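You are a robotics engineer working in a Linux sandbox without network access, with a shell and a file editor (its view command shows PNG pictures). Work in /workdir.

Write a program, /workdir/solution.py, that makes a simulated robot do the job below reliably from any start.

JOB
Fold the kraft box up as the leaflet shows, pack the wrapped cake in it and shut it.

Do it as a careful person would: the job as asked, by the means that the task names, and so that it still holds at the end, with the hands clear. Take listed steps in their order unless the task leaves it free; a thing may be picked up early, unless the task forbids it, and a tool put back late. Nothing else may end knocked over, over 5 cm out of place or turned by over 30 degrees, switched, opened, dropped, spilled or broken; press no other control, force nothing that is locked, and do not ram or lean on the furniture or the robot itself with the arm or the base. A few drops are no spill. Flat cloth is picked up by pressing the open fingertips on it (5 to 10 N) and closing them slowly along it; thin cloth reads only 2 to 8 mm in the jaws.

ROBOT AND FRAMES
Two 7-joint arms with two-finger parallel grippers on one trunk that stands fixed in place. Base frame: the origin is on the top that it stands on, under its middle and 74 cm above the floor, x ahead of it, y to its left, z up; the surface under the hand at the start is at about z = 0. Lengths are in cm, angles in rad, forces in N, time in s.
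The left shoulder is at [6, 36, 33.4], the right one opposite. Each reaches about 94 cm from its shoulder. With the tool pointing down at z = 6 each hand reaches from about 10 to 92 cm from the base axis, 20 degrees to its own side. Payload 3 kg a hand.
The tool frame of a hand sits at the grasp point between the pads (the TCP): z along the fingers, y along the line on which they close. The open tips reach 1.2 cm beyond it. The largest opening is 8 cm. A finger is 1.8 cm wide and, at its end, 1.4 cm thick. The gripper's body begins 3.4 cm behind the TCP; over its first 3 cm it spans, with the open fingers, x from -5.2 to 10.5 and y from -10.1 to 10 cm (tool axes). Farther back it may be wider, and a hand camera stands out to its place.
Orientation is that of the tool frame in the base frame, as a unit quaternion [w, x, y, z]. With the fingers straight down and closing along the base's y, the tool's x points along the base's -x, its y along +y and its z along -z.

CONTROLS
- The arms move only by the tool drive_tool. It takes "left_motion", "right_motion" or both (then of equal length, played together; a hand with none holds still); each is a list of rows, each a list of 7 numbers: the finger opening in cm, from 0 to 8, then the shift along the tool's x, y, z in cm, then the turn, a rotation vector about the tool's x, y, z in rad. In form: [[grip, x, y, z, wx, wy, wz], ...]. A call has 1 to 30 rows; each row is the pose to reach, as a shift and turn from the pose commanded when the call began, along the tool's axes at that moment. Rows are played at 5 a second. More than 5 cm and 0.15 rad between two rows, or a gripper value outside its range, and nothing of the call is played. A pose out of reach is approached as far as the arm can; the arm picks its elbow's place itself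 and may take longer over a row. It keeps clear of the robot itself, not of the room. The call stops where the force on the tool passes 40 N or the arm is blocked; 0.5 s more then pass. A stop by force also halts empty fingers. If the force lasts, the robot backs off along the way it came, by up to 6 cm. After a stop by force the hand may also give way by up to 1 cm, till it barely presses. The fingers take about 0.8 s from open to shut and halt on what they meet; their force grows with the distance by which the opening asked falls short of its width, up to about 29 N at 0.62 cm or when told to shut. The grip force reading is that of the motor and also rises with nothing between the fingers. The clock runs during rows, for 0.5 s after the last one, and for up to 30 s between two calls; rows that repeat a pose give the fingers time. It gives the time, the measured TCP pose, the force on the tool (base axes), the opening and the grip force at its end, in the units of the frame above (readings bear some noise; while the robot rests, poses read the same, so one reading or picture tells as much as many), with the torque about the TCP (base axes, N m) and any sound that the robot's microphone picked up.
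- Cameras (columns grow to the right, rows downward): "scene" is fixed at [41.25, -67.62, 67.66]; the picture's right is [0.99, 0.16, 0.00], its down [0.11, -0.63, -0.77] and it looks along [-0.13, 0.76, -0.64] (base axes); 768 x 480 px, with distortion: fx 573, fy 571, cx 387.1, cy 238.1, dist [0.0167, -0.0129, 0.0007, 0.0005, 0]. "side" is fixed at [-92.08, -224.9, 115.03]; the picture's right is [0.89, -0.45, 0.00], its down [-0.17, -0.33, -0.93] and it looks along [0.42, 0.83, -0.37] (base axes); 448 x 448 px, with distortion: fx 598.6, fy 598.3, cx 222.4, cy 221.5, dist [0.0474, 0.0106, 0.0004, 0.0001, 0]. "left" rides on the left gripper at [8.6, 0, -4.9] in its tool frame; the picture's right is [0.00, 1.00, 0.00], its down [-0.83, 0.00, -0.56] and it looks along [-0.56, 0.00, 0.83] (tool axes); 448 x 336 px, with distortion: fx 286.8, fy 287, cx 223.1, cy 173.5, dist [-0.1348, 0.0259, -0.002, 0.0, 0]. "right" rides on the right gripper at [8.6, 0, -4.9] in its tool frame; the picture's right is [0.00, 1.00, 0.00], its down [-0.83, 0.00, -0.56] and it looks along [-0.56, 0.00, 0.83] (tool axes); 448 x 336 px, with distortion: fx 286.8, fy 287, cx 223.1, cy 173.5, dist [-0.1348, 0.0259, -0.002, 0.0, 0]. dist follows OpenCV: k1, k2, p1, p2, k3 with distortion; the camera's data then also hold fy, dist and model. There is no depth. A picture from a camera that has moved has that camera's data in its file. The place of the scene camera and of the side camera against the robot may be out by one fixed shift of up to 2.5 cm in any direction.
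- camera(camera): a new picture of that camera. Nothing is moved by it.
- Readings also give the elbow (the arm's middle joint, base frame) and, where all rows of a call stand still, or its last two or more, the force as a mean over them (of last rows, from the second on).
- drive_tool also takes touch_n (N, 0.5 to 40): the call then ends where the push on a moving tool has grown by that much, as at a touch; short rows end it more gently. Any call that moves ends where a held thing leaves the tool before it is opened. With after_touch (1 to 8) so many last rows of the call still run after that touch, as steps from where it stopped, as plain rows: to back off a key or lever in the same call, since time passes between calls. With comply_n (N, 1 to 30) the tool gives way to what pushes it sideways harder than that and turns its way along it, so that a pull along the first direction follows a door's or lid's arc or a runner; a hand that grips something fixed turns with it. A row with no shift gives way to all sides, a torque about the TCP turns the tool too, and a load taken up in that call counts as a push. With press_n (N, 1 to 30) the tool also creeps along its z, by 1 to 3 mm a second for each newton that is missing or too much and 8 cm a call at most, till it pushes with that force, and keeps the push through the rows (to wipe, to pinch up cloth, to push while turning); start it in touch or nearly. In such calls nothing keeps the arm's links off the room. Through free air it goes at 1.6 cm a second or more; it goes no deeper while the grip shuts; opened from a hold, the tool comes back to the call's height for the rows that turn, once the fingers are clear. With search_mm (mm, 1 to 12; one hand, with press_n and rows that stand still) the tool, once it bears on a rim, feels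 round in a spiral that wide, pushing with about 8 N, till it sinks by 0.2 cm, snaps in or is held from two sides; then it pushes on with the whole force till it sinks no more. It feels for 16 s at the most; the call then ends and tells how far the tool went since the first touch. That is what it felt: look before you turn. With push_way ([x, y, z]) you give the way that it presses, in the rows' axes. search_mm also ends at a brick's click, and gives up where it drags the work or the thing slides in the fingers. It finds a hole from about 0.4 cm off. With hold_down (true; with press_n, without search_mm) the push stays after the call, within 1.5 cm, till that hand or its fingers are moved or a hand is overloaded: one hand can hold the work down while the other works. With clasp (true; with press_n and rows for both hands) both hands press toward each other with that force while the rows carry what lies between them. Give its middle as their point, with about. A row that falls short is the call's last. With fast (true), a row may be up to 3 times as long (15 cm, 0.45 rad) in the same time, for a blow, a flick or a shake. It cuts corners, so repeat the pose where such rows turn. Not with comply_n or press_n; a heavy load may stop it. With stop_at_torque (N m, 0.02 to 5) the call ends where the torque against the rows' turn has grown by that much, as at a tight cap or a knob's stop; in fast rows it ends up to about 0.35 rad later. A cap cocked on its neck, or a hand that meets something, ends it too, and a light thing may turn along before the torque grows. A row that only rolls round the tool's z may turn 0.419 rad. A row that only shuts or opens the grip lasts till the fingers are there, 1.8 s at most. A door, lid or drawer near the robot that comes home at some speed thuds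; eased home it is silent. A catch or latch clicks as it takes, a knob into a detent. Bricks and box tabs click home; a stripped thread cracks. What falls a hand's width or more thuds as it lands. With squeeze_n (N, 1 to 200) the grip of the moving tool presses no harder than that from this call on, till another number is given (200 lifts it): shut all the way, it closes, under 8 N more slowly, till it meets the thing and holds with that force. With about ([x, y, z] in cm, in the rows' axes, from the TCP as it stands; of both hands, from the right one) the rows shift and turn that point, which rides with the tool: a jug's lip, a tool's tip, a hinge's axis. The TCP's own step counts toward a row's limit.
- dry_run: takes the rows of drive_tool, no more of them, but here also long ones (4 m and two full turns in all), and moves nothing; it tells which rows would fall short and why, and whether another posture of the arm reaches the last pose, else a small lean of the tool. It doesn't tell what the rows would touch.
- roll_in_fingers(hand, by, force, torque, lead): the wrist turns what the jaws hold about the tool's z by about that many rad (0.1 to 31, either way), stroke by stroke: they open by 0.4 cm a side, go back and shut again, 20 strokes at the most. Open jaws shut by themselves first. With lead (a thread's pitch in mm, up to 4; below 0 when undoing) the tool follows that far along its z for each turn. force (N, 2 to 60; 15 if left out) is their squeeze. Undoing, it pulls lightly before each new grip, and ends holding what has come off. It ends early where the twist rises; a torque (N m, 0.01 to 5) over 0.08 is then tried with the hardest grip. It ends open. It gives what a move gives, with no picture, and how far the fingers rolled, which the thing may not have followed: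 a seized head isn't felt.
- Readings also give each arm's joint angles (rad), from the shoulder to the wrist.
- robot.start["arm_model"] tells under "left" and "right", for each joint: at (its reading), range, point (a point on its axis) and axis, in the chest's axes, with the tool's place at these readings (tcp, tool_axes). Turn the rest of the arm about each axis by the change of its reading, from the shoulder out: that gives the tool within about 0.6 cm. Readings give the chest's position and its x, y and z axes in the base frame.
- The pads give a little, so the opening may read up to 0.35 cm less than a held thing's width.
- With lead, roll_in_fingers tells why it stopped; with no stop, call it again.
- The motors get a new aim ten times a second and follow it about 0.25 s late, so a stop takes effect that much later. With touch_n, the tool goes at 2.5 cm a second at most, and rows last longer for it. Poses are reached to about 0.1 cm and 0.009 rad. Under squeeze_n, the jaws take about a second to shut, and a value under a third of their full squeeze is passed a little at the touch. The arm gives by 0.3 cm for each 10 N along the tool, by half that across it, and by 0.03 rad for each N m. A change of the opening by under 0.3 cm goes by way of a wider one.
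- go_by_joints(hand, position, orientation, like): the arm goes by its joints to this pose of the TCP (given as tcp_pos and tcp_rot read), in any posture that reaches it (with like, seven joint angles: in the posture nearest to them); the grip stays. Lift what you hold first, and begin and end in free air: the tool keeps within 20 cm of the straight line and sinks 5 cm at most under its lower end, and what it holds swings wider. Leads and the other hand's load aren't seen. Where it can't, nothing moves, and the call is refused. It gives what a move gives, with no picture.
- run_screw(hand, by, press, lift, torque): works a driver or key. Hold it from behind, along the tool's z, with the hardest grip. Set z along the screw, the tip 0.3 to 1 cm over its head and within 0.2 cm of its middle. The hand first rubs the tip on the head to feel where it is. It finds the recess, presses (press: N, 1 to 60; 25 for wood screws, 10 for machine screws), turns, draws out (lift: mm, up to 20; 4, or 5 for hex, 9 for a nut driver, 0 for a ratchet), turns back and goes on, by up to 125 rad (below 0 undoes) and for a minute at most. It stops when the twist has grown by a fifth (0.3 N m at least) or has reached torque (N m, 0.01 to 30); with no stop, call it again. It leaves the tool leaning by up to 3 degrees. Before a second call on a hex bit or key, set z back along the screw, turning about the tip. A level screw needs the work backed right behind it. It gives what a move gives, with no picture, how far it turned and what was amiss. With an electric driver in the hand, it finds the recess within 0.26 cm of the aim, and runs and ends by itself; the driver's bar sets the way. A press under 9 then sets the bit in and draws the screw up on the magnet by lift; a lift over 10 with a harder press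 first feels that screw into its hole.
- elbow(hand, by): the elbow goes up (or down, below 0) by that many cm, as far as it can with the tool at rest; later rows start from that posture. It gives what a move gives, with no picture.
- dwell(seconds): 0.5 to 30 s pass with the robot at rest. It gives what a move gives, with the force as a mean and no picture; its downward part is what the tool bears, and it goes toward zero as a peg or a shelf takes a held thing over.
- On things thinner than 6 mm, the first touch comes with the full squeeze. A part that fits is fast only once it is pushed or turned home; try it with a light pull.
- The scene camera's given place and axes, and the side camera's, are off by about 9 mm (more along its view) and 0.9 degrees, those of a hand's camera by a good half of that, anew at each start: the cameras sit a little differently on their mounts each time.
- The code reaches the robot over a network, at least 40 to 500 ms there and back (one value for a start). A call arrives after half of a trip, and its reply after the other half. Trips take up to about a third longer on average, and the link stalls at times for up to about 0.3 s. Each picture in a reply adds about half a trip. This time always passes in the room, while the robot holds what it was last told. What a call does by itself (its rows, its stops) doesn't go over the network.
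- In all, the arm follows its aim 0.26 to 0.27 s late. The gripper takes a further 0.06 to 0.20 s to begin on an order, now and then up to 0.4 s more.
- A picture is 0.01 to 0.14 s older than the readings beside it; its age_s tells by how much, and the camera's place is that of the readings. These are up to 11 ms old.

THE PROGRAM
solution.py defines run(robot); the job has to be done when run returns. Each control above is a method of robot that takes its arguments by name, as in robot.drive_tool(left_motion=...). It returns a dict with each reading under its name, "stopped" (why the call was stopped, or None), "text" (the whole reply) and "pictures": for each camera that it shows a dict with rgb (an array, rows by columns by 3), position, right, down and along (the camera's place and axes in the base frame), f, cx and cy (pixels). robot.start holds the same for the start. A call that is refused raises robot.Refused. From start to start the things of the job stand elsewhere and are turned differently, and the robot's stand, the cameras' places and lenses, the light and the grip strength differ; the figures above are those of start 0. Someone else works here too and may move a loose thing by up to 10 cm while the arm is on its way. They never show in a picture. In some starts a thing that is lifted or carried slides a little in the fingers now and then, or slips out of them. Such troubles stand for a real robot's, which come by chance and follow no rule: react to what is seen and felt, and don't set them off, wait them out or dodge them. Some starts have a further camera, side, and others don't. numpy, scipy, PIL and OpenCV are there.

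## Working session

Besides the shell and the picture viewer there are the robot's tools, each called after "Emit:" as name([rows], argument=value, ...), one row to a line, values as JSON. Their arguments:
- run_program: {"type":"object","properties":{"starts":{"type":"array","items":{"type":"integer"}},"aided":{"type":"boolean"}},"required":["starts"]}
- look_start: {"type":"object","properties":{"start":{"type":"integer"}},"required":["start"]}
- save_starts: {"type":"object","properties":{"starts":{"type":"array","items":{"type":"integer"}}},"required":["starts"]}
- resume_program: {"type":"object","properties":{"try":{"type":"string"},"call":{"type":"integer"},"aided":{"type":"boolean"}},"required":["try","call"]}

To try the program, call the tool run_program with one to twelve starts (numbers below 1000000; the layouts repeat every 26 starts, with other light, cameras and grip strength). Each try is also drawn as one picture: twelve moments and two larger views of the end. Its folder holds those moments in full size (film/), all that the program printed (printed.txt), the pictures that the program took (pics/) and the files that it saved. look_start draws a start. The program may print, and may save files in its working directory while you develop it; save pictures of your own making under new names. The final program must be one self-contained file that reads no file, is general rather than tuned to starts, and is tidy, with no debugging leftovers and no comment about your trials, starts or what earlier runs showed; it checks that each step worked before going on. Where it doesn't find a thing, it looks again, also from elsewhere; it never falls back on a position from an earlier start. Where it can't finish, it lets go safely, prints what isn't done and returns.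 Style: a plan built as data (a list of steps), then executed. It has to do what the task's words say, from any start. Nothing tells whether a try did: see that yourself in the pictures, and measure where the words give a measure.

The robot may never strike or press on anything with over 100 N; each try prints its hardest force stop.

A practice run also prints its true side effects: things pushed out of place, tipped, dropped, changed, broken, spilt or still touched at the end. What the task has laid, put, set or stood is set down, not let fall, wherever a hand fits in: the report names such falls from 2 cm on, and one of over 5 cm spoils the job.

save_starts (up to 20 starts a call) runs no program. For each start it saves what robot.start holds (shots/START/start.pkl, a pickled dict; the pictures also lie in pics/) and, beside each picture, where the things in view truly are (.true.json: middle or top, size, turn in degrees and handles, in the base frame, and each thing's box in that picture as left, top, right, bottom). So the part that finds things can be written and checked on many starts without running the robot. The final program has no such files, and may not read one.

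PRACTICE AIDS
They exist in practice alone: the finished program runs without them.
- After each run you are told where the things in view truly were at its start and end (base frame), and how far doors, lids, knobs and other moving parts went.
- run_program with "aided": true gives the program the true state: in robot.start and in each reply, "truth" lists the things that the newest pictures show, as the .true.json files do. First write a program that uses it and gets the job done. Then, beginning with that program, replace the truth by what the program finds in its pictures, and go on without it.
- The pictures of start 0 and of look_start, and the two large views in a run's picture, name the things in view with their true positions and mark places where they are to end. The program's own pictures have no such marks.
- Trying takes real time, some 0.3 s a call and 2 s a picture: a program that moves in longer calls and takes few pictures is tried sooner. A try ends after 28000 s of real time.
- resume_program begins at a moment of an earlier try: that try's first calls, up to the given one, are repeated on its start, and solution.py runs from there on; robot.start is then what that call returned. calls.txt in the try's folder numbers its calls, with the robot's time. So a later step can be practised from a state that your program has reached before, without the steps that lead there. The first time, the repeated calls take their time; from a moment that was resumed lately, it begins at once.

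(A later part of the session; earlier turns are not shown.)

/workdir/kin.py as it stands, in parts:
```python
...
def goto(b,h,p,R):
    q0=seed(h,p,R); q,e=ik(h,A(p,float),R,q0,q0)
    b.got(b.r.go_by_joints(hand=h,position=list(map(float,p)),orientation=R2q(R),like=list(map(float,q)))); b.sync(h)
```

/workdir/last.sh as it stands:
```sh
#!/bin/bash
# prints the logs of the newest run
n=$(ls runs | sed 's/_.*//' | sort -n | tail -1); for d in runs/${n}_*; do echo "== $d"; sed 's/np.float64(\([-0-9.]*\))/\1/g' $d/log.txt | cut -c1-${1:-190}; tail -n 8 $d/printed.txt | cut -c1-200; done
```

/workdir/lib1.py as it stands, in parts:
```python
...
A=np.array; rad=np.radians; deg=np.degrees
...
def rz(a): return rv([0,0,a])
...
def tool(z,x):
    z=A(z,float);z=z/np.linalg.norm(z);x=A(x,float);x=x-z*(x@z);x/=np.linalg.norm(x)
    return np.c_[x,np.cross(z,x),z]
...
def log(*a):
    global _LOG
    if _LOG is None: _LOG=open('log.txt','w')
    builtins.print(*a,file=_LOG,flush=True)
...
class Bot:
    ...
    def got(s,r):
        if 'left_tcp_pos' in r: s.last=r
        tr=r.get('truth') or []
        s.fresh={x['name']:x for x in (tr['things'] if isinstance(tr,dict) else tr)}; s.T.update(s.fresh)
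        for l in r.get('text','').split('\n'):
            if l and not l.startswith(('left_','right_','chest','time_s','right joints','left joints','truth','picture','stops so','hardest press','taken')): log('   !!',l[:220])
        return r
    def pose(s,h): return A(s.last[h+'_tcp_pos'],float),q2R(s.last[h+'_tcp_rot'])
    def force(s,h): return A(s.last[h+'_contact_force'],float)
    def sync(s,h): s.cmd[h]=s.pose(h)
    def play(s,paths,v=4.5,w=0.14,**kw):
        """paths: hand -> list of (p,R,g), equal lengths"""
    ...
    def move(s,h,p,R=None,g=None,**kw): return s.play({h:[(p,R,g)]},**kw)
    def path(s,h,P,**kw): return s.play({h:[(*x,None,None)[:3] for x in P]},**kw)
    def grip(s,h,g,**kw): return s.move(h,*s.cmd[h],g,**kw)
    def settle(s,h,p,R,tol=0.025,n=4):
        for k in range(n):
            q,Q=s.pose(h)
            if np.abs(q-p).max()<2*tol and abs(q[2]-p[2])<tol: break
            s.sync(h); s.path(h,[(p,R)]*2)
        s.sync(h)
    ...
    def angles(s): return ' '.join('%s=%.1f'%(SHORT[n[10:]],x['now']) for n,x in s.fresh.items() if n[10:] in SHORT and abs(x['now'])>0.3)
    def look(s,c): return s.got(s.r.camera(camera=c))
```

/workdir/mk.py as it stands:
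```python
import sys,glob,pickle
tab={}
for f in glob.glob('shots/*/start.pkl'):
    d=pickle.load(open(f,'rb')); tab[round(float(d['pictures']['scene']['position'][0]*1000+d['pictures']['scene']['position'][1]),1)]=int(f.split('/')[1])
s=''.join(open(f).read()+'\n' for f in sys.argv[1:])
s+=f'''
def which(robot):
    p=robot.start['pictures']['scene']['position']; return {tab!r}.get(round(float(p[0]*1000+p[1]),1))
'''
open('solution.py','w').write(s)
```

Emit:
run_program(starts=[9,35,61], aided=true)

```text
start 9: the program ran to its end; ended at 29 s after 15 calls; force stops 0; side effects: none; picture: runs/025_start9/film.png
truly, at the start (base frame, cm): kraft box middle [18.1, 8.8, 0.1], turned -59.0 degrees; wrapped cake middle [21.5, -27.0, 2.7], turned -89.0 degrees; kraft box inside top [18.4, 9.1, 0.2], turned -59.0 degrees; kraft box tuck flap middle [42.5, 23.7, 0.1], turned to -0.0 degrees (shut 90.0, open 0.0); kraft box lid middle [34.5, 18.9, 0.1], turned to -0.0 degrees (shut 90.0, open 0.0); box leaflet middle [59.7, 2.7, 13.3], turned -99.0 degrees; kraft box right lid wing middle [40.1, 9.9, 0.1], turned to 0.0 degrees (shut 90.0, open 0.0); kraft box left lid wing middle [29.2, 27.9, 0.1], turned to 0.0 degrees (shut 90.0, open 0.0); kraft box back wall middle [26.4, 13.9, 0.1], turned to -0.0 degrees (shut 90.0, open 0.0); kraft box right back ear middle [32.0, 4.3, 0.1], turned to 0.0 degrees (shut 90.0, open 0.0); kraft box left back ear middle [20.5, 23.3, 0.1], turned to 0.0 degrees (shut 90.0, open 0.0); kraft box right inner wall middle [28.4, -8.1, 0.1], turned to 0.0 degrees (shut 90.0, open 0.0); cake tray middle [21.5, -27.0, 0.6], turned -89.0 degrees; kraft box right wall top middle [26.4, -4.9, 0.1], turned to 0.0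 degrees (shut 90.0, open 0.0)
truly, at the end (base frame, cm): kraft box middle [19.2, 7.7, 0.1], turned -61.0 degrees; wrapped cake middle [21.5, -27.0, 2.7], turned -89.0 degrees; kraft box inside top [19.5, 7.9, 0.2], turned -61.0 degrees; kraft box right lid wing middle [41.2, 8.0, 0.3], turned to 4.8 degrees (shut 90.0, open 0.0); kraft box right back ear middle [32.9, 2.7, 0.1], turned to 0.2 degrees (shut 90.0, open 0.0); kraft box lid middle [36.0, 17.1, 0.1], turned to 0.0 degrees (shut 90.0, open 0.0); kraft box tuck flap middle [44.1, 21.6, 0.1], turned to 0.2 degrees (shut 90.0, open 0.0); kraft box back wall middle [27.7, 12.4, 0.1], turned to -0.0 degrees (shut 90.0, open 0.0); box leaflet middle [59.7, 2.7, 13.3], turned -99.0 degrees; kraft box right outer wall middle [25.1, -3.0, 0.1], turned to -0.0 degrees (shut 90.0, open 0.0); kraft box right wall top middle [27.0, -6.3, 0.1], turned to -0.0 degrees (shut 90.0, open 0.0); kraft box right inner wall middle [28.9, -9.6, 0.1], turned to -0.0 degrees (shut 90.0, open 0.0); kraft box left lid wing middle [31.0, 26.3, 0.1], turned to 0.3 degrees (shut 90.0, open 0.0); kraft box left back ear middle [22.1, 22.0, 0.1], turned to 0.3 degrees (shut 90.0, open 0.0); kraft box right front ear middle [16.3, -6.7, 0.1], turned to 0.1 degrees (shut 90.0, open 0.0); kraft box left outer wall middle [13.2, 18.3, 0.1], turned to 0.0 degrees (shut 90.0, open 0.0)
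truly, parts that move: kraft box tuck flap turns from 90 (shut) to 0 (open) degrees: -0 at the start, -0 to 0.2 on the way, 0.2 at the end; kraft box lid turns from 90 (shut) to 0 (open) degrees: -0 at the start, -0 to 0.1 on the way, 0 at the end; kraft box right lid wing turns from 90 (shut) to 0 (open) degrees: 0 at the start, 0 to 4.8 on the way, 4.8 at the end; kraft box left lid wing turns from 90 (shut) to 0 (open) degrees: 0 at the start, 0 to 0.3 on the way, 0.3 at the end; kraft box back wall turns from 90 (shut) to 0 (open) degrees: -0 at the start, -0.1 to -0 on the way, -0 at the end; kraft box right back ear turns from 90 (shut) to 0 (open) degrees: 0 at the start, 0 to 0.2 on the way, 0.2 at the end; kraft box left back ear turns from 90 (shut) to 0 (open) degrees: 0 at the start, 0 to 0.3 on the way, 0.3 at the end; kraft box right inner wall turns from 90 (shut) to 0 (open) degrees: 0 at the start, 0 to 0 on the way, -0 at the end

start 35: the program ran to its end; ended at 25 s after 15 calls; force stops 0; side effects: none; picture: runs/025_start35/film.png
truly, at the start (base frame, cm): kraft box middle [18.1, 8.8, 0.1], turned -59.0 degrees; wrapped cake middle [21.5, -27.1, 2.7], turned -89.0 degrees; kraft box inside top [18.4, 9.0, 0.2], turned -59.0 degrees; box leaflet middle [59.7, 2.7, 13.3], turned -99.0 degrees; kraft box tuck flap middle [42.5, 23.7, 0.1], turned to -0.0 degrees (shut 90.0, open 0.0); kraft box right lid wing middle [40.1, 9.9, 0.1], turned to 0.0 degrees (shut 90.0, open 0.0); kraft box lid middle [34.6, 18.9, 0.1], turned to -0.0 degrees (shut 90.0, open 0.0); kraft box left lid wing middle [29.2, 27.9, 0.1], turned to 0.0 degrees (shut 90.0, open 0.0); kraft box right back ear middle [32.0, 4.3, 0.1], turned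 to 0.0 degrees (shut 90.0, open 0.0); kraft box back wall middle [26.4, 13.9, 0.1], turned to -0.0 degrees (shut 90.0, open 0.0); kraft box left back ear middle [20.5, 23.3, 0.1], turned to 0.0 degrees (shut 90.0, open 0.0)
truly, at the end (base frame, cm): kraft box middle [19.3, 7.7, 0.1], turned -61.0 degrees; wrapped cake middle [21.5, -27.1, 2.7], turned -89.0 degrees; kraft box inside top [19.6, 7.9, 0.2], turned -61.0 degrees; kraft box right lid wing middle [41.3, 7.9, 0.1], turned to 0.5 degrees (shut 90.0, open 0.0); kraft box right back ear middle [33.0, 2.6, 0.1], turned to 0.3 degrees (shut 90.0, open 0.0); kraft box lid middle [36.2, 17.0, 0.1], turned to 0.0 degrees (shut 90.0, open 0.0); kraft box tuck flap middle [44.3, 21.5, 0.1], turned to 0.3 degrees (shut 90.0, open 0.0); kraft box back wall middle [27.8, 12.4, 0.1], turned to -0.0 degrees (shut 90.0, open 0.0); box leaflet middle [59.7, 2.7, 13.3], turned -99.0 degrees; kraft box right outer wall middle [25.2, -3.0, 0.1], turned to -0.0 degrees (shut 90.0, open 0.0); kraft box right wall top middle [27.1, -6.3, 0.1], turned to -0.0 degrees (shut 90.0, open 0.0); kraft box right inner wall middle [28.9, -9.6, 0.1], turned to 0.0 degrees (shut 90.0, open 0.0); kraft box left lid wing middle [31.1, 26.3, 0.1], turned to 0.4 degrees (shut 90.0, open 0.0); kraft box left back ear middle [22.3, 22.0, 0.1], turned to 0.3 degrees (shut 90.0, open 0.0); kraft box right front ear middle [16.3, -6.6, 0.1], turned to 0.0 degrees (shut 90.0, open 0.0); kraft box left outer wall middle [13.4, 18.3, 0.1], turned to -0.0 degrees (shut 90.0, open 0.0)
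truly, parts that move: kraft box tuck flap turns from 90 (shut) to 0 (open) degrees: -0 at the start, -0 to 0.3 on the way, 0.3 at the end; kraft box right lid wing turns from 90 (shut) to 0 (open) degrees: 0 at the start, 0 to 0.5 on the way, 0.5 at the end; kraft box lid turns from 90 (shut) to 0 (open) degrees: -0 at the start, -0 to 0.1 on the way, 0 at the end; kraft box left lid wing turns from 90 (shut) to 0 (open) degrees: 0 at the start, 0 to 0.4 on the way, 0.4 at the end; kraft box right back ear turns from 90 (shut) to 0 (open) degrees: 0 at the start, 0 to 0.3 on the way, 0.3 at the end; kraft box back wall turns from 90 (shut) to 0 (open) degrees: -0 at the start, -0.1 to -0 on the way, -0 at the end; kraft box left back ear turns from 90 (shut) to 0 (open) degrees: 0 at the start, 0 to 0.3 on the way, 0.3 at the end; kraft box right inner wall turns from 90 (shut) to 0 (open) degrees: 0 at the start, 0 to 0 on the way, 0 at the end

start 61: the program ran to its end; ended at 27 s after 15 calls; force stops 0; side effects: none; picture: runs/025_start61/film.png
truly, at the start (base frame, cm): kraft box middle [18.1, 8.8, 0.1], turned -59.0 degrees; wrapped cake middle [21.5, -27.0, 2.7], turned -89.0 degrees; kraft box inside top [18.4, 9.1, 0.2], turned -59.0 degrees; box leaflet middle [59.7, 2.7, 13.3], turned -99.0 degrees; kraft box tuck flap middle [42.5, 23.7, 0.1], turned to -0.0 degrees (shut 90.0, open 0.0); kraft box right lid wing middle [40.1, 9.9, 0.1], turned to 0.0 degrees (shut 90.0, open 0.0); kraft box lid middle [34.5, 18.9, 0.1], turned to -0.0 degrees (shut 90.0, open 0.0); kraft box left lid wing middle [29.2, 27.9, 0.1], turned to 0.0 degrees (shut 90.0, open 0.0); kraft box right inner wall middle [28.4, -8.1, 0.1], turned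 to 0.0 degrees (shut 90.0, open 0.0); kraft box right back ear middle [32.0, 4.3, 0.1], turned to 0.0 degrees (shut 90.0, open 0.0); kraft box back wall middle [26.4, 13.9, 0.1], turned to -0.0 degrees (shut 90.0, open 0.0); cake tray middle [21.5, -27.0, 0.6], turned -89.0 degrees
truly, at the end (base frame, cm): kraft box middle [19.3, 7.4, 0.1], turned -61.0 degrees; wrapped cake middle [21.5, -27.0, 2.7], turned -89.0 degrees; kraft box inside top [19.7, 7.6, 0.2], turned -61.0 degrees; kraft box right lid wing middle [41.4, 7.6, 0.1], turned to 0.3 degrees (shut 90.0, open 0.0); kraft box right back ear middle [33.0, 2.4, 0.1], turned to 0.2 degrees (shut 90.0, open 0.0); kraft box lid middle [36.2, 16.8, 0.1], turned to 0.0 degrees (shut 90.0, open 0.0); kraft box tuck flap middle [44.3, 21.2, 0.1], turned to 0.2 degrees (shut 90.0, open 0.0); kraft box back wall middle [27.8, 12.1, 0.1], turned to -0.0 degrees (shut 90.0, open 0.0); box leaflet middle [59.7, 2.7, 13.3], turned -99.0 degrees; kraft box right outer wall middle [25.2, -3.2, 0.1], turned to -0.0 degrees (shut 90.0, open 0.0); kraft box right wall top middle [27.1, -6.6, 0.1], turned to 0.0 degrees (shut 90.0, open 0.0); kraft box right inner wall middle [28.9, -9.9, 0.1], turned to 0.0 degrees (shut 90.0, open 0.0); kraft box left lid wing middle [31.2, 26.0, 0.1], turned to 0.2 degrees (shut 90.0, open 0.0); kraft box left back ear middle [22.3, 21.7, 0.1], turned to 0.0 degrees (shut 90.0, open 0.0); kraft box right front ear middle [16.3, -6.9, 0.1], turned to 0.0 degrees (shut 90.0, open 0.0); kraft box left outer wall middle [13.4, 18.1, 0.1], turned to -0.0 degrees (shut 90.0, open 0.0)
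truly, parts that move: kraft box tuck flap turns from 90 (shut) to 0 (open) degrees: -0 at the start, -0 to 0.2 on the way, 0.2 at the end; kraft box right lid wing turns from 90 (shut) to 0 (open) degrees: 0 at the start, 0 to 0.4 on the way, 0.3 at the end; kraft box lid turns from 90 (shut) to 0 (open) degrees: -0 at the start, -0 to -0 on the way, 0 at the end; kraft box left lid wing turns from 90 (shut) to 0 (open) degrees: 0 at the start, 0 to 0.2 on the way, 0.2 at the end; kraft box right inner wall turns from 90 (shut) to 0 (open) degrees: 0 at the start, 0 to 0 on the way, 0 at the end; kraft box right back ear turns from 90 (shut) to 0 (open) degrees: 0 at the start, 0 to 0.2 on the way, 0.2 at the end; kraft box back wall turns from 90 (shut) to 0 (open) degrees: -0 at the start, -0.1 to -0 on the way, -0 at the end; kraft box right wall top turns from 90 (shut) to 0 (open) degrees: 0 at the start, 0 to 0 on the way, 0 at the end
```

```bash
cd /workdir && ./last.sh
```

```text
== runs/025_start35
above [11.54, 20.62, 1.71] [0.5, 0.0, 0.1] g=7.57/0 |  [18.1, 8.8] t=8
press [11.41, 20.61, 1.34] [0.1, -3.2, 14.7] g=7.56/0 |  [18.1, 8.8] t=10
shut [10.83, 20.71, 1.32] [-0.7, -0.8, 12.1] g=6.47/5 |  [18.4, 8.7] t=15
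tilt [8.72, 20.64, 2.83] [-5.5, -0.3, 20.1] g=4.14/0 |  [18.7, 8.4] t=18
dwell [7.17, 20.59, 1.98] [-2.0, 1.3, 3.5] g=0.01/9 | rw=0.4 [19.5, 7.2] t=20
rel [7.98, 20.37, 3.94] [3.2, 1.6, 8.1] g=7.85/0 | rw=0.5 lw=0.4 [19.4, 7.7] t=22
fork [11.82, 20.76, 1.81] [0.1, 1.0, -0.5] g=5.47/0 | rw=0.5 lw=0.4 [19.3, 7.7] t=25
== runs/025_start61
above [11.66, 20.48, 1.63] [-0.7, 0.3, -0.3] g=7.58/0 |  [18.1, 8.8] t=9
press [11.63, 20.52, 1.34] [1.6, -6.4, 11.2] g=7.58/0 |  [18.1, 8.9] t=11
shut [11.0, 20.65, 1.35] [0.1, -1.2, 11.4] g=6.28/5 |  [18.4, 8.7] t=16
tilt [8.7, 20.72, 2.82] [-4.9, 1.0, 13.6] g=3.83/0 | rw=0.4 [18.8, 8.2] t=19
dwell [7.73, 20.6, 2.12] [-1.3, -0.5, -0.9] g=0.00/0 | rw=0.4 [19.4, 7.3] t=22
rel [7.67, 20.61, 4.02] [-0.4, 0.6, 1.7] g=7.91/0 | rw=0.4 [19.3, 7.5] t=23
fork [11.87, 20.61, 1.95] [0.3, -0.1, 0.1] g=5.51/0 |  [19.3, 7.4] t=27
== runs/025_start9
above [11.69, 20.53, 1.79] [0.5, -0.4, 0.3] g=7.59/0 |  [18.1, 8.8] t=8
press [11.7, 20.57, 1.34] [1.0, -5.8, 14.3] g=7.59/0 |  [18.1, 8.8] t=10
shut [11.05, 20.69, 1.34] [1.4, -2.5, 12.7] g=6.29/6 |  [18.4, 8.7] t=16
tilt [8.24, 20.74, 2.57] [-5.3, -0.6, 16.6] g=2.94/0 | rw=4.8 [18.9, 8.1] t=20
dwell [7.3, 20.81, 2.0] [0.8, 0.2, 5.9] g=0.00/22 | rw=4.8 [19.4, 7.2] t=22
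rel [8.12, 20.62, 3.95] [2.4, 0.0, 8.2] g=7.82/0 | rw=4.8 [19.3, 7.7] t=24
fork [11.88, 20.75, 1.82] [0.6, -0.1, 0.5] g=5.50/0 | rw=4.8 [19.2, 7.7] t=29
```

```bash
cd /workdir && cat > e5.py <<'E'
def run(robot):
    b=Bot(robot); h='right'
    S=dict(c=A([18.1,8.8,0]),B=rz(rad(-58.6)))
    def upd():
        t=b.T['kraft box']; l=b.T['kraft box lid']; k=b.T['kraft box tuck flap']; w=b.T['kraft box right lid wing']
        S['c']=A([*t['centre'][:2],0]); d=A(l['pivot'])-S['c']; S['B']=rz(np.arctan2(d[1],d[0])-np.pi/2)
    W=lambda u,v,z:S['c']+S['B']@A([u,v,z])
    def st(tag,h='right'):
        upd(); R=S['B'].T@b.pose(h)[1]; g=b.last[h+'_gripper_width']; p=S['B'].T@(b.pose(h)[0]-S['c']); n=R[:,1]*np.sign(R[0,1])
        log(tag,'A',np.round(p+1.23*R[:,2]-n*(g/2+1.45),2)[[0,2]].tolist(),'B',np.round(p+1.23*R[:,2]+n*g/2,2)[[0,2]].tolist(),(S['B'].T@b.force(h)).round(1).tolist(),'g=%.2f/%.0f'%(g,b.last[h+'_grip_force']),'|',b.angles(),S['c'][:2].tolist())
    b.play({'right':[([38,-18,20],None,7.6)],'left':[([40,35,28],None,0)]})
    K=A([0,0,1.]); L=6.35
    def frame(): return W(7.75,20.6,0),S['B'][:,0]
    H,d=frame()
    def P(a,z,phi,yoff):
        phi=rad(phi); n=d*np.cos(phi)+K*np.sin(phi); t=d*np.sin(phi)-K*np.cos(phi)
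        return H+a*d+z*K-yoff*n-1.23*t,tool(t,np.cross(K,d)*-1)
    p,R=P(-1.5,8,0,-5.25); goto(b,h,p,R); b.look(h)
    now=lambda:b.T['kraft box right lid wing']['now']
    for t0,N,sq,steps in ((-1.2,25,15,(1,4,10,25)),(-1.2,25,15,(25,)),(-1.2,25,22,(25,)),(-1.2,12,12,(25,)),(-0.3,25,15,(25,)),(-2,25,15,(25,)),(-1.2,25,11,(25,))):
        log('---',t0,N,sq); upd(); H,d=frame(); g=7.4; a=2.0
        b.move(h,*P(-a,0.8,t0,-g/2-1.45),g); b.settle(h,*P(-a,0.6,t0,-g/2-1.45),n=1)
        b.move(h,*P(-a,0.2,t0,-g/2-1.45),v=0.2); b.move(h,*b.cmd[h],press_n=N); st('press')
        b.grip(h,0,squeeze_n=sq); st('shut')
        g=b.last[h+'_gripper_width']; a=g+1.45-L; H=b.cmd[h][0]+(L-g/2)*-d; H[2]=0; f0=t0
        for f1 in steps:
            k=b.cmd[h][1].T@-K
            b.path(h,[P(-a,0.2,f,-g/2-1.45) for f in np.linspace(f0,f1,2+int((f1-f0)/4))[1:]],press_n=N,push_way=k.tolist()); st('tilt%d'%f1); f0=f1
        b.move(h,*P(-a,2.5,f1,-g/2-1.45),7.9); b.sync(h); H,d=frame()
        b.move(h,*P(-2,4,0,-5.2),7.9); st('rel')
        if now()>2:
            b.move(h,*P(4,3,0,0),3); b.sync(h); b.move(h,*P(4,0.1,0,0),v=1); b.got(robot.dwell(seconds=4)); b.move(h,*P(4,3,0,0),7.4)
        upd(); e=A([18.1,8.8,0])-S['c']
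        if np.linalg.norm(e)>2:
            H,d=frame(); b.move(h,*P(-3,2,0,0),7.4); b.move(h,*P(-3,0,0,0),v=0.5); b.move(h,b.cmd[h][0]+e,v=1); b.move(h,b.cmd[h][0]+3*K)
E
python3 mk.py lib1.py kin.py e5.py
```

```text
(no output)
```

Emit:
run_program(starts=[9], aided=true)

```text
start 9: the program ran to its end; ended at 154 s after 82 calls; force stops 3, the hardest at 43 N; side effects: none; picture: runs/026_start9/film.png
truly, at the start (base frame, cm): kraft box middle [18.1, 8.8, 0.1], turned -59.0 degrees; wrapped cake middle [21.5, -27.0, 2.7], turned -89.0 degrees; kraft box inside top [18.4, 9.1, 0.2], turned -59.0 degrees; kraft box tuck flap middle [42.5, 23.7, 0.1], turned to -0.0 degrees (shut 90.0, open 0.0); kraft box lid middle [34.5, 18.9, 0.1], turned to -0.0 degrees (shut 90.0, open 0.0); box leaflet middle [59.7, 2.7, 13.3], turned -99.0 degrees; kraft box right lid wing middle [40.1, 9.9, 0.1], turned to 0.0 degrees (shut 90.0, open 0.0); kraft box left lid wing middle [29.2, 27.9, 0.1], turned to 0.0 degrees (shut 90.0, open 0.0); kraft box back wall middle [26.4, 13.9, 0.1], turned to -0.0 degrees (shut 90.0, open 0.0); kraft box right back ear middle [32.0, 4.3, 0.1], turned to 0.0 degrees (shut 90.0, open 0.0); kraft box left back ear middle [20.5, 23.3, 0.1], turned to 0.0 degrees (shut 90.0, open 0.0); kraft box right inner wall middle [28.4, -8.1, 0.1], turned to 0.0 degrees (shut 90.0, open 0.0); cake tray middle [21.5, -27.0, 0.6], turned -89.0 degrees; kraft box right wall top middle [26.4, -4.9, 0.1], turned to 0.0 degrees (shut 90.0, open 0.0)
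truly, at the end (base frame, cm): kraft box middle [17.9, 9.9, 0.1], turned -54.0 degrees; wrapped cake middle [21.5, -27.0, 2.7], turned -89.0 degrees; kraft box inside top [18.2, 10.2, 0.2], turned -54.0 degrees; kraft box lid middle [33.4, 21.4, 0.1], turned to 0.0 degrees (shut 90.0, open 0.0); kraft box right lid wing middle [39.7, 13.0, 0.3], turned to 5.0 degrees (shut 90.0, open 0.0); kraft box tuck flap middle [40.9, 26.9, 0.1], turned to 0.5 degrees (shut 90.0, open 0.0); kraft box back wall middle [25.7, 15.7, 0.1], turned to -0.0 degrees (shut 90.0, open 0.0); kraft box right back ear middle [32.1, 6.7, 0.1], turned to 0.5 degrees (shut 90.0, open 0.0); kraft box left lid wing middle [27.3, 29.9, 0.1], turned to 0.4 degrees (shut 90.0, open 0.0); kraft box left back ear middle [19.0, 24.5, 0.1], turned to 0.3 degrees (shut 90.0, open 0.0); kraft box right outer wall middle [25.1, 0.1, 0.1], turned to -0.0 degrees (shut 90.0, open 0.0); kraft box right wall top middle [27.4, -3.0, 0.1], turned to 0.0 degrees (shut 90.0, open 0.0); kraft box right inner wall middle [29.6, -6.0, 0.1], turned to 0.0 degrees (shut 90.0, open 0.0); kraft box left outer wall middle [10.6, 19.8, 0.1], turned to -0.0 degrees (shut 90.0, open 0.0); box leaflet middle [59.7, 2.7, 13.3], turned -99.0 degrees; kraft box left wall top middle [8.4, 22.8, 0.1], turned to 0.0 degrees (shut 90.0, open 0.0)
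truly, parts that move: kraft box tuck flap turns from 90 (shut) to 0 (open) degrees: -0 at the start, -0 to 0.6 on the way, 0.5 at the end; kraft box lid turns from 90 (shut) to 0 (open) degrees: -0 at the start, -0 to 0.1 on the way, 0 at the end; kraft box right lid wing turns from 90 (shut) to 0 (open) degrees: 0 at the start, -0.1 to 5.7 on the way, 5 at the end; kraft box left lid wing turns from 90 (shut) to 0 (open) degrees: 0 at the start, 0 to 0.4 on the way, 0.4 at the end; kraft box back wall turns from 90 (shut) to 0 (open) degrees: -0 at the start, -0.1 to -0 on the way, -0 at the end; kraft box right back ear turns from 90 (shut) to 0 (open) degrees: 0 at the start, 0 to 0.5 on the way, 0.5 at the end; kraft box left back ear turns from 90 (shut) to 0 (open) degrees: 0 at the start, 0 to 0.3 on the way, 0.3 at the end; kraft box right inner wall turns from 90 (shut) to 0 (open) degrees: 0 at the start, 0 to 0 on the way, 0 at the end
```

```bash
cd /workdir && ./last.sh
```

```text
== runs/026_start9
--- -1.2 25 15
press A [5.71, 0.19] B [14.53, 0.03] [2.1, -6.9, 14.4] g=7.37/1 |  [18.1, 8.9]
shut A [8.16, 0.22] B [14.16, 0.04] [5.7, -1.4, 14.9] g=4.55/12 |  [17.8, 9.2]
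tilt1 A [8.52, 0.17] B [13.32, 0.2] [-1.3, -0.1, 16.5] g=3.36/4 | T=0.4 [17.8, 9.3]
   !! stopped in row 1 (right hand): the force on the tool passed its limit at 40 N (the readings are from after the stop); the commanded pose is now the measured one
tilt4 A [8.24, 0.23] B [12.74, 0.41] [-0.1, 0.6, 0.7] g=3.05/0 | T=0.4 [17.9, 9.2]
tilt10 A [9.56, 0.46] B [11.02, 0.72] [0.8, 0.1, -0.4] g=0.03/0 | T=0.4 [18.0, 9.0]
tilt25 A [9.53, -0.07] B [10.88, 0.55] [4.3, -6.2, 25.3] g=0.03/3 | T=0.4 [18.1, 9.0]
rel A [6.97, 3.49] B [16.27, 3.54] [0.3, 0.1, 0.5] g=7.85/0 | T=0.4 [17.4, 9.7]
--- -1.2 25 15
press A [5.82, 0.22] B [14.66, 0.03] [2.9, -4.4, 13.2] g=7.39/0 | T=0.4 [17.4, 9.7]
shut A [8.53, 0.23] B [14.06, 0.05] [7.1, -1.6, 13.5] g=4.08/12 | rw=0.8 T=0.6 [17.1, 10.2]
tilt25 A [8.59, 0.02] B [9.93, 0.61] [-7.7, 0.6, 19.0] g=0.02/0 | rbe=0.4 T=0.6 [17.6, 9.7]
rel A [6.62, 3.48] B [15.99, 3.6] [0.6, 0.1, 0.1] g=7.93/0 | rbe=0.4 T=0.5 [17.1, 10.0]
--- -1.2 25 22
press A [5.71, 0.21] B [14.58, 0.04] [1.3, -5.9, 13.6] g=7.42/0 | rbe=0.4 T=0.5 [17.1, 10.1]
   !! stopped in row 1 (right hand): the force on the tool passed its limit at 40 N (the readings are from after the stop); the commanded pose is now the measured one
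shut A [9.76, 0.29] B [13.95, 0.19] [0.7, -0.2, 2.4] g=2.74/0 | rbe=0.5 T=0.4 rfe=0.4 [16.5, 10.6]
tilt25 A [11.16, -0.03] B [12.48, 0.57] [-2.2, -2.3, 14.3] g=0.00/21 | rbe=0.5 T=0.4 rfe=0.4 [16.6, 10.5]
rel A [5.92, 3.73] B [15.27, 3.8] [0.4, -0.9, 0.0] g=7.90/0 | rbe=0.5 T=0.4 rfe=0.4 [16.4, 10.8]
--- -1.2 12 12
press A [5.76, 0.22] B [14.62, 0.05] [1.9, -4.6, 9.5] g=7.41/0 | rbe=0.5 T=0.4 rfe=0.4 [17.3, 10.1]
shut A [10.16, 0.25] B [14.17, 0.13] [4.4, -0.8, 11.3] g=2.57/9 | rbe=0.5 T=0.4 rfe=0.4 [16.4, 11.1]
tilt25 A [10.63, -0.0] B [11.97, 0.6] [1.0, -0.1, 14.1] g=0.02/14 | rbe=0.5 T=0.4 rfe=0.4 [16.6, 10.9]
rel A [5.55, 4.0] B [14.82, 4.02] [0.4, -0.1, 0.4] g=7.82/0 | rbe=0.5 T=0.4 rfe=0.4 [16.5, 10.9]
--- -0.3 25 15
press A [5.84, 0.2] B [14.62, 0.04] [-0.4, -1.9, 12.8] g=7.33/0 | rbe=0.5 T=0.4 rfe=0.4 [17.5, 10.1]
shut A [6.83, 0.18] B [14.13, 0.06] [1.9, -1.7, 14.3] g=5.85/14 | rw=0.6 rbe=0.5 T=0.4 rfe=0.4 [17.5, 10.1]
tilt25 A [6.73, -0.0] B [9.86, 1.37] [-8.5, 0.2, 15.6] g=1.97/2 | rw=0.6 rbe=0.5 T=0.4 rfe=0.4 [18.1, 9.4]
rel A [4.97, 3.78] B [14.32, 3.8] [0.4, -1.0, 0.1] g=7.90/0 | rw=0.6 rbe=0.5 T=0.4 [18.3, 8.8]
--- -2 25 15
press A [5.79, 0.23] B [14.67, 0.03] [0.7, -2.3, 14.6] g=7.43/0 | rw=0.6 rbe=0.5 T=0.4 [18.3, 8.8]
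shut A [11.06, 0.22] B [14.14, 0.1] [5.6, -0.5, 15.1] g=1.64/14 | rbe=0.5 T=0.5 [17.1, 10.3]
tilt25 A [11.25, -0.05] B [12.59, 0.55] [-1.4, -2.8, 30.7] g=0.01/22 | rbe=0.5 T=0.5 [17.3, 10.3]
rel A [9.08, 3.21] B [18.4, 3.35] [-0.5, 0.2, -0.2] g=7.89/0 | rbe=0.5 T=0.5 [15.2, 11.8]
--- -1.2 25 11
press A [5.65, 0.18] B [14.47, 0.02] [0.5, -6.1, 13.6] g=7.37/0 | rbe=0.5 T=0.5 lw=0.4 [17.2, 10.5]
shut A [7.0, 0.21] B [14.16, 0.04] [5.0, -0.8, 13.6] g=5.71/10 | rbe=0.5 T=0.5 lw=0.4 [17.2, 10.3]
   !! stopped in row 7 (right hand): the force on the tool passed its limit at 43 N (the readings are from after the stop); the commanded pose is now the measured one
tilt25 A [7.57, 0.16] B [15.7, 3.0] [-0.2, 1.3, 8.9] g=7.17/0 | rw=5.7 rbe=0.5 T=0.5 lw=0.4 [16.8, 10.9]
rel A [5.11, 4.04] B [14.47, 4.02] [0.0, 0.6, 0.5] g=7.91/0 | rw=5.7 rbe=0.5 T=0.5 lw=0.4 [16.8, 10.7]
```

```bash
cd /workdir && python3 - <<'E'
s=open('e5.py').read()
i=s.index("    for t0,N,sq,steps"); j=s.index("        b.move(h,*P(-a,2.5,f1")
s=s[:i]+'''    def tips():
        p,R=b.pose(h); g=b.last[h+'_gripper_width']; n=R[:,1]*np.sign(R[:,1]@d); return (p+1.23*R[:,2]+n*g/2)[2]
    for N,sq,drag,steps in ((22,8,1.0,(2,5,10,25)),(22,8,1.0,(25,)),(22,5,1.5,(25,)),(15,5,1.0,(25,)),(28,10,1.0,(25,)),(22,8,0.4,(25,))):
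        log('---',N,sq,drag); upd(); H,d=frame(); g=7.0; a=1.7; t0=-0.9+N*0.075; z=0.2-N*0.036
        b.move(h,*P(-a,0.8,t0,-g/2-1.45),g); b.settle(h,*P(-a,0.6,t0,-g/2-1.45),n=1)
        b.move(h,*P(-a,z,t0,-g/2-1.45),v=0.3); st('press')
        for k in range(3):
            e=tips()-0.07; f=b.force(h)[2]-N
            if abs(e)<0.02 and abs(f)<3: break
            t0-=deg(e/8.4); z+=f*0.03; b.move(h,*P(-a,z,t0,-g/2-1.45)); st('  trim')
        b.grip(h,0,squeeze_n=sq); st('shut')
        g=b.last[h+'_gripper_width']; a=g+1.45-L; H=b.cmd[h][0]+(L-g/2)*-d; H[2]=0; f0=t0
        off=b.cmd[h][0]-P(-a,z,t0,-g/2-1.45)[0]; H+=off
        b.move(h,*P(-a-0.25,z,t0,-g/2-1.45)); st('pull')
        for f1 in steps:
            b.path(h,[P(-a-0.25-drag*(f-t0)/25,z,f,-g/2-1.45) for f in np.linspace(f0,f1,2+int((f1-f0)/4))[1:]]); st('tilt%d'%f1); f0=f1
        a+=drag+0.25
'''+s[j:]
open('e5.py','w').write(s)
E
python3 mk.py lib1.py kin.py e5.py
```

```text
(no output)
```

Emit:
run_program(starts=[9], aided=true)

```text
start 9: the program ran to its end; ended at 195 s after 104 calls; force stops 0; side effects: none; picture: runs/027_start9/film.png
truly, at the start (base frame, cm): kraft box middle [18.1, 8.8, 0.1], turned -59.0 degrees; wrapped cake middle [21.5, -27.0, 2.7], turned -89.0 degrees; kraft box inside top [18.4, 9.1, 0.2], turned -59.0 degrees; kraft box tuck flap middle [42.5, 23.7, 0.1], turned to -0.0 degrees (shut 90.0, open 0.0); kraft box lid middle [34.5, 18.9, 0.1], turned to -0.0 degrees (shut 90.0, open 0.0); box leaflet middle [59.7, 2.7, 13.3], turned -99.0 degrees; kraft box right lid wing middle [40.1, 9.9, 0.1], turned to 0.0 degrees (shut 90.0, open 0.0); kraft box left lid wing middle [29.2, 27.9, 0.1], turned to 0.0 degrees (shut 90.0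, open 0.0); kraft box back wall middle [26.4, 13.9, 0.1], turned to -0.0 degrees (shut 90.0, open 0.0); kraft box right back ear middle [32.0, 4.3, 0.1], turned to 0.0 degrees (shut 90.0, open 0.0); kraft box left back ear middle [20.5, 23.3, 0.1], turned to 0.0 degrees (shut 90.0, open 0.0); kraft box right inner wall middle [28.4, -8.1, 0.1], turned to 0.0 degrees (shut 90.0, open 0.0); cake tray middle [21.5, -27.0, 0.6], turned -89.0 degrees; kraft box right wall top middle [26.4, -4.9, 0.1], turned to 0.0 degrees (shut 90.0, open 0.0)
truly, at the end (base frame, cm): kraft box middle [18.0, 10.3, 0.1], turned -70.0 degrees; wrapped cake middle [21.5, -27.0, 2.7], turned -89.0 degrees; kraft box inside top [18.4, 10.4, 0.2], turned -70.0 degrees; kraft box lid middle [36.1, 16.9, 0.1], turned to 0.0 degrees (shut 90.0, open 0.0); kraft box right lid wing middle [39.8, 7.1, 0.5], turned to 7.3 degrees (shut 90.0, open 0.0); kraft box tuck flap middle [44.8, 20.0, 0.1], turned to 0.3 degrees (shut 90.0, open 0.0); kraft box back wall middle [27.1, 13.6, 0.1], turned to -0.0 degrees (shut 90.0, open 0.0); kraft box right back ear middle [30.8, 3.1, 0.1], turned to 0.3 degrees (shut 90.0, open 0.0); kraft box left lid wing middle [32.6, 26.8, 0.1], turned to 0.5 degrees (shut 90.0, open 0.0); kraft box left back ear middle [23.2, 23.9, 0.1], turned to 0.1 degrees (shut 90.0, open 0.0); kraft box right outer wall middle [22.2, -1.2, 0.1], turned to 0.0 degrees (shut 90.0, open 0.0); box leaflet middle [59.7, 2.7, 13.3], turned -99.0 degrees; kraft box right wall top middle [23.5, -4.8, 0.1], turned to 0.0 degrees (shut 90.0, open 0.0); kraft box right inner wall middle [24.8, -8.4, 0.1], turned to 0.0 degrees (shut 90.0, open 0.0); kraft box left outer wall middle [13.8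, 21.7, 0.1], turned to -0.0 degrees (shut 90.0, open 0.0); kraft box left wall top middle [12.5, 25.3, 0.1], turned to 0.0 degrees (shut 90.0, open 0.0)
truly, parts that move: kraft box tuck flap turns from 90 (shut) to 0 (open) degrees: -0 at the start, -0 to 0.3 on the way, 0.3 at the end; kraft box lid turns from 90 (shut) to 0 (open) degrees: -0 at the start, -0 to 0.1 on the way, 0 at the end; kraft box right lid wing turns from 90 (shut) to 0 (open) degrees: 0 at the start, 0 to 39.5 on the way, 7.3 at the end; kraft box left lid wing turns from 90 (shut) to 0 (open) degrees: 0 at the start, 0 to 0.5 on the way, 0.5 at the end; kraft box back wall turns from 90 (shut) to 0 (open) degrees: -0 at the start, -0.1 to -0 on the way, -0 at the end; kraft box right back ear turns from 90 (shut) to 0 (open) degrees: 0 at the start, 0 to 0.3 on the way, 0.3 at the end; kraft box left back ear turns from 90 (shut) to 0 (open) degrees: 0 at the start, 0 to 0.1 on the way, 0.1 at the end; kraft box right inner wall turns from 90 (shut) to 0 (open) degrees: 0 at the start, 0 to 0 on the way, 0 at the end
```

```bash
cd /workdir && ./last.sh 130
```

```text
== runs/027_start9
--- 22 8 1.0
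press A [5.95, 0.17] B [14.38, 0.16] [1.0, -3.5, 14.8] g=6.98/0 |  [18.2, 9.0]
  trim A [5.9, 0.19] B [14.31, 0.03] [2.5, -6.5, 19.8] g=6.96/0 |  [18.2, 9.0]
  trim A [5.9, 0.19] B [14.31, 0.04] [1.6, -5.4, 22.4] g=6.96/0 |  [18.2, 9.0]
  trim A [5.9, 0.18] B [14.32, 0.06] [2.2, -5.1, 19.8] g=6.97/0 |  [18.2, 9.0]
shut A [5.85, 0.14] B [14.04, 0.05] [0.1, -3.3, 18.8] g=6.74/8 | rw=0.6 [18.2, 9.0]
pull A [5.85, 0.14] B [14.03, 0.06] [4.0, -5.4, 21.9] g=6.73/7 | rw=0.5 [18.2, 9.0]
tilt2 A [5.87, 0.14] B [14.05, 0.26] [5.5, -4.8, 20.6] g=6.73/7 | rw=2.0 [18.2, 9.1]
tilt5 A [6.02, 0.08] B [14.18, 0.61] [6.5, -3.0, 19.4] g=6.72/7 | rw=5.3 [18.2, 9.2]
tilt10 A [5.93, 0.07] B [11.41, 0.94] [-3.6, 0.0, 10.6] g=4.09/2 | rw=0.7 [18.5, 8.8]
tilt25 A [6.04, 0.25] B [8.84, 1.55] [0.2, 0.6, -0.5] g=1.64/1 | rw=0.7 [18.7, 8.5]
rel A [5.67, 4.07] B [15.02, 4.07] [-0.0, 0.4, 0.0] g=7.90/0 | rw=0.7 [18.7, 8.4]
--- 22 8 1.0
press A [6.0, 0.16] B [14.42, 0.16] [2.3, -3.9, 17.0] g=6.97/0 | rw=0.7 [18.8, 8.5]
  trim A [6.0, 0.18] B [14.35, 0.03] [2.6, -5.8, 20.5] g=6.90/0 | rw=0.7 [18.8, 8.5]
  trim A [6.01, 0.18] B [14.35, 0.03] [3.8, -6.0, 20.4] g=6.90/0 | rw=0.7 [18.8, 8.5]
  trim A [6.0, 0.17] B [14.38, 0.05] [2.9, -4.4, 19.7] g=6.93/0 | rw=0.7 [18.8, 8.5]
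shut A [6.04, 0.17] B [14.12, 0.1] [-0.4, -2.3, 20.6] g=6.63/9 | rw=0.8 [18.8, 8.5]
pull A [6.03, 0.18] B [14.11, 0.13] [5.7, -3.0, 19.9] g=6.63/8 | rw=1.0 [18.8, 8.5]
tilt25 A [6.1, 0.07] B [11.59, 2.52] [-2.4, 1.4, 9.9] g=4.56/0 | rw=5.9 lw=0.4 [18.6, 9.1]
rel A [5.19, 4.13] B [14.49, 4.12] [0.3, 0.2, 0.1] g=7.85/0 | rw=5.9 lw=0.4 [18.6, 8.9]
--- 22 5 1.5
press A [6.16, 0.17] B [14.63, 0.14] [0.8, -3.9, 14.1] g=7.02/0 | rw=5.3 lw=0.4 [18.4, 8.9]
  trim A [6.16, 0.17] B [14.58, 0.09] [2.4, -5.9, 18.9] g=6.98/0 | rw=5.3 lw=0.4 [18.4, 8.9]
  trim A [6.11, 0.17] B [14.55, 0.05] [3.0, -6.2, 21.1] g=6.99/0 | rw=5.3 lw=0.4 [18.4, 9.0]
  trim A [6.11, 0.17] B [14.55, 0.05] [2.7, -5.6, 20.5] g=6.99/0 | rw=5.3 lw=0.4 [18.4, 9.0]
shut A [6.17, 0.16] B [14.11, 0.04] [-0.4, -2.5, 20.3] g=6.49/3 | rw=5.2 lw=0.4 [18.5, 8.9]
pull A [6.17, 0.15] B [14.1, 0.05] [3.8, -6.6, 23.1] g=6.48/5 | rw=5.3 lw=0.4 [18.5, 8.9]
tilt25 A [6.18, 0.03] B [13.16, 3.16] [8.5, -0.9, 22.1] g=6.20/5 | rw=34.7 lw=0.5 [18.0, 10.4]
rel A [5.69, 4.08] B [15.04, 4.15] [0.0, -0.1, -1.3] g=7.90/0 | rw=12.5 lw=0.5 [17.7, 10.5]
--- 15 5 1.0
press A [6.22, 0.19] B [14.67, 0.11] [-0.1, -1.8, 8.6] g=7.00/0 | rw=9.3 lw=0.5 [17.8, 10.6]
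  trim A [6.22, 0.19] B [14.65, 0.04] [1.7, -3.6, 12.1] g=6.98/0 | rw=9.3 lw=0.5 [17.8, 10.6]
  trim A [6.22, 0.19] B [14.65, 0.04] [1.4, -3.6, 12.9] g=6.98/0 | rw=9.3 lw=0.5 [17.8, 10.6]
  trim A [6.22, 0.18] B [14.65, 0.03] [2.9, -4.7, 14.5] g=6.98/0 | rw=9.3 lw=0.5 [17.8, 10.6]
shut A [6.28, 0.17] B [14.03, 0.07] [-2.7, -4.4, 14.0] g=6.30/6 | rw=9.8 lw=0.5 [17.9, 10.5]
pull A [6.28, 0.16] B [14.01, 0.07] [1.9, -2.4, 14.0] g=6.29/6 | rw=9.9 lw=0.5 [17.9, 10.5]
tilt25 A [6.28, 0.09] B [13.06, 3.15] [4.3, -1.5, 12.6] g=5.99/5 | rw=39.5 lw=0.5 [17.5, 11.4]
rel A [5.8, 4.03] B [15.12, 4.03] [-0.5, -0.2, 0.3] g=7.87/0 | rw=15.3 lw=0.5 [17.3, 11.5]
--- 28 10 1.0
press A [6.12, 0.17] B [14.44, 0.17] [4.4, -5.4, 19.3] g=6.87/0 | rw=7.2 lw=0.5 [18.1, 10.4]
  trim A [6.09, 0.15] B [14.39, 0.03] [5.8, -7.9, 25.5] g=6.85/0 | rw=7.6 lw=0.5 [18.1, 10.4]
  trim A [6.07, 0.15] B [14.37, 0.01] [5.9, -8.0, 27.4] g=6.85/0 | rw=7.6 lw=0.5 [18.1, 10.4]
  trim A [6.21, 0.15] B [14.52, 0.05] [4.5, -5.6, 25.3] g=6.86/0 | rw=7.6 lw=0.5 [18.1, 10.4]
shut A [6.24, 0.14] B [14.15, 0.09] [-1.4, -4.6, 25.3] g=6.47/8 | rw=7.9 lw=0.5 [18.2, 10.4]
pull A [6.24, 0.15] B [14.15, 0.07] [6.3, -6.5, 25.2] g=6.46/8 | rw=7.6 lw=0.5 [18.2, 10.4]
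tilt25 A [6.26, 0.0] B [13.26, 3.1] [10.2, -1.0, 28.8] g=6.21/8 | rw=36.6 lw=0.5 [18.0, 11.4]
rel A [6.25, 4.13] B [15.59, 4.2] [0.4, 1.9, -0.3] g=7.89/0 | rw=11.6 lw=0.5 [17.7, 11.7]
--- 22 8 0.4
press A [6.12, 0.18] B [14.48, 0.13] [1.3, -4.7, 15.1] g=6.91/0 | rw=7.1 lw=0.5 [18.1, 10.5]
  trim A [6.12, 0.19] B [14.44, 0.04] [4.6, -5.5, 18.7] g=6.87/0 | rw=7.1 lw=0.5 [18.1, 10.5]
  trim A [6.11, 0.19] B [14.44, 0.04] [1.8, -6.8, 21.8] g=6.88/0 | rw=7.1 lw=0.5 [18.1, 10.5]
  trim A [6.1, 0.17] B [14.46, 0.05] [2.9, -4.0, 20.5] g=6.91/0 | rw=7.1 lw=0.5 [18.1, 10.5]
shut A [6.13, 0.18] B [14.07, 0.05] [0.5, -3.1, 20.0] g=6.49/8 | rw=7.3 lw=0.5 [18.2, 10.5]
pull A [6.13, 0.17] B [14.06, 0.05] [2.8, -3.0, 20.9] g=6.49/7 | rw=7.4 lw=0.5 [18.2, 10.5]
tilt25 A [6.15, 0.06] B [13.15, 3.15] [5.5, 0.0, 19.8] g=6.20/7 | rw=37.0 lw=0.5 [18.1, 10.9]
rel A [5.93, 3.87] B [15.28, 3.89] [-0.5, 0.8, 0.7] g=7.90/0 | rw=11.8 lw=0.5 [17.8, 11.0]
```

```bash
cd /workdir && cat > e5.py <<'E'
FL={'right lid wing':((7.75,20.6),(1,0),6.35),'tuck flap':((0,25.25),(0,1),6.6),'left lid wing':((-7.75,20.6),(-1,0),6.35),'left back ear':((-8.33,9),(-1,0),5.7),'right back ear':((8.33,9),(1,0),5.7),'right inner wall':((16.25,0),(1,0),7.0),'right front ear':((8.33,-9),(1,0),5.7)}
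def run(robot):
    b=Bot(robot); h='right'; V=which(robot)
    S=dict(c=A([18.1,8.8,0]),B=rz(rad(-58.6)))
    def upd():
        t=b.T['kraft box']; l=b.fresh.get('kraft box tuck flap') or b.fresh.get('kraft box lid')
        S['c']=A([*t['centre'][:2],0])
        if l: d=A(l['pivot'])-S['c']; S['B']=rz(np.arctan2(d[1],d[0])-np.pi/2)
    W=lambda u,v,z:S['c']+S['B']@A([u,v,z])
    K=A([0,0,1.])
    def tips():
        p,R=b.pose(h); g=b.last[h+'_gripper_width']; n=R[:,1]*np.sign(R[:,1]@d); return (p+1.23*R[:,2]-n*(g/2+1.45)-H),(p+1.23*R[:,2]+n*g/2-H)
    def st(tag):
        a,c=tips(); f=b.force(h)
        log(tag,'A %.2f %.2f B %.2f %.2f F %.1f %.1f g=%.2f/%.0f'%(a@d,a[2],c@d,c[2],f@d,f[2],b.last[h+'_gripper_width'],b.last[h+'_grip_force']),'|',b.fresh.get('kraft box '+name,{}).get('now'))
    b.play({'right':[([38,-18,20],None,7.6)],'left':[([25,60,35],None,0)]})
    def P(a,z,phi,yoff):
        phi=rad(phi); n=d*np.cos(phi)+K*np.sin(phi); t=d*np.sin(phi)-K*np.cos(phi)
        return H+a*d+z*K-yoff*n-1.23*t,tool(t,sg*np.cross(K,d))
    N,sq,drag,zb={9:(12,4,0.6,0.02),35:(8,3,0.6,0.04)}[V]
    for name,(hp,dd,L) in FL.items():
        b.look('scene'); upd(); H=W(*hp,0); d=S['B']@A([*dd,0]); sg=1 if np.cross(K,d)@[-1,-0.3,0]>0 else -1
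        log('---',name,N,sq,drag); g=min(7.9,L+0.7); a=g+1.45-L-0.45; t0=-1.2+N*0.06; z=0.2-N*0.045
        goto(b,h,*P(-a,8,t0,-g/2-1.45)); b.look(h)
        b.move(h,*P(-a,0.8,t0,-g/2-1.45),g); b.settle(h,*P(-a,0.6,t0,-g/2-1.45),n=1)
        b.move(h,*P(-a,z,t0,-g/2-1.45),v=0.3)
        for k in range(3):
            e=tips()[1][2]-zb; f=b.force(h)[2]-N
            if abs(e)<0.02 and abs(f)<3: break
            t0-=deg(e/8.4); z+=f*0.03; b.move(h,*P(-a,z,t0,-g/2-1.45))
        st('press%d'%k)
        b.grip(h,0,squeeze_n=sq); st('shut')
        g1=b.last[h+'_gripper_width']; a-=(g-g1)/2; g=g1
        b.path(h,[P(-a-0.15-drag*(f-t0)/25,z,f,-g/2-1.45) for f in np.linspace(t0,28,6)[1:]]); st('tilt')
        a+=drag+0.15
        b.move(h,*P(-a,2.5,28,-g/2-1.45),7.9); b.sync(h); b.move(h,*P(-2,8,0,-5.2),7.9); st('rel')
E
python3 mk.py lib1.py kin.py e5.py
```

```text
(no output)
```

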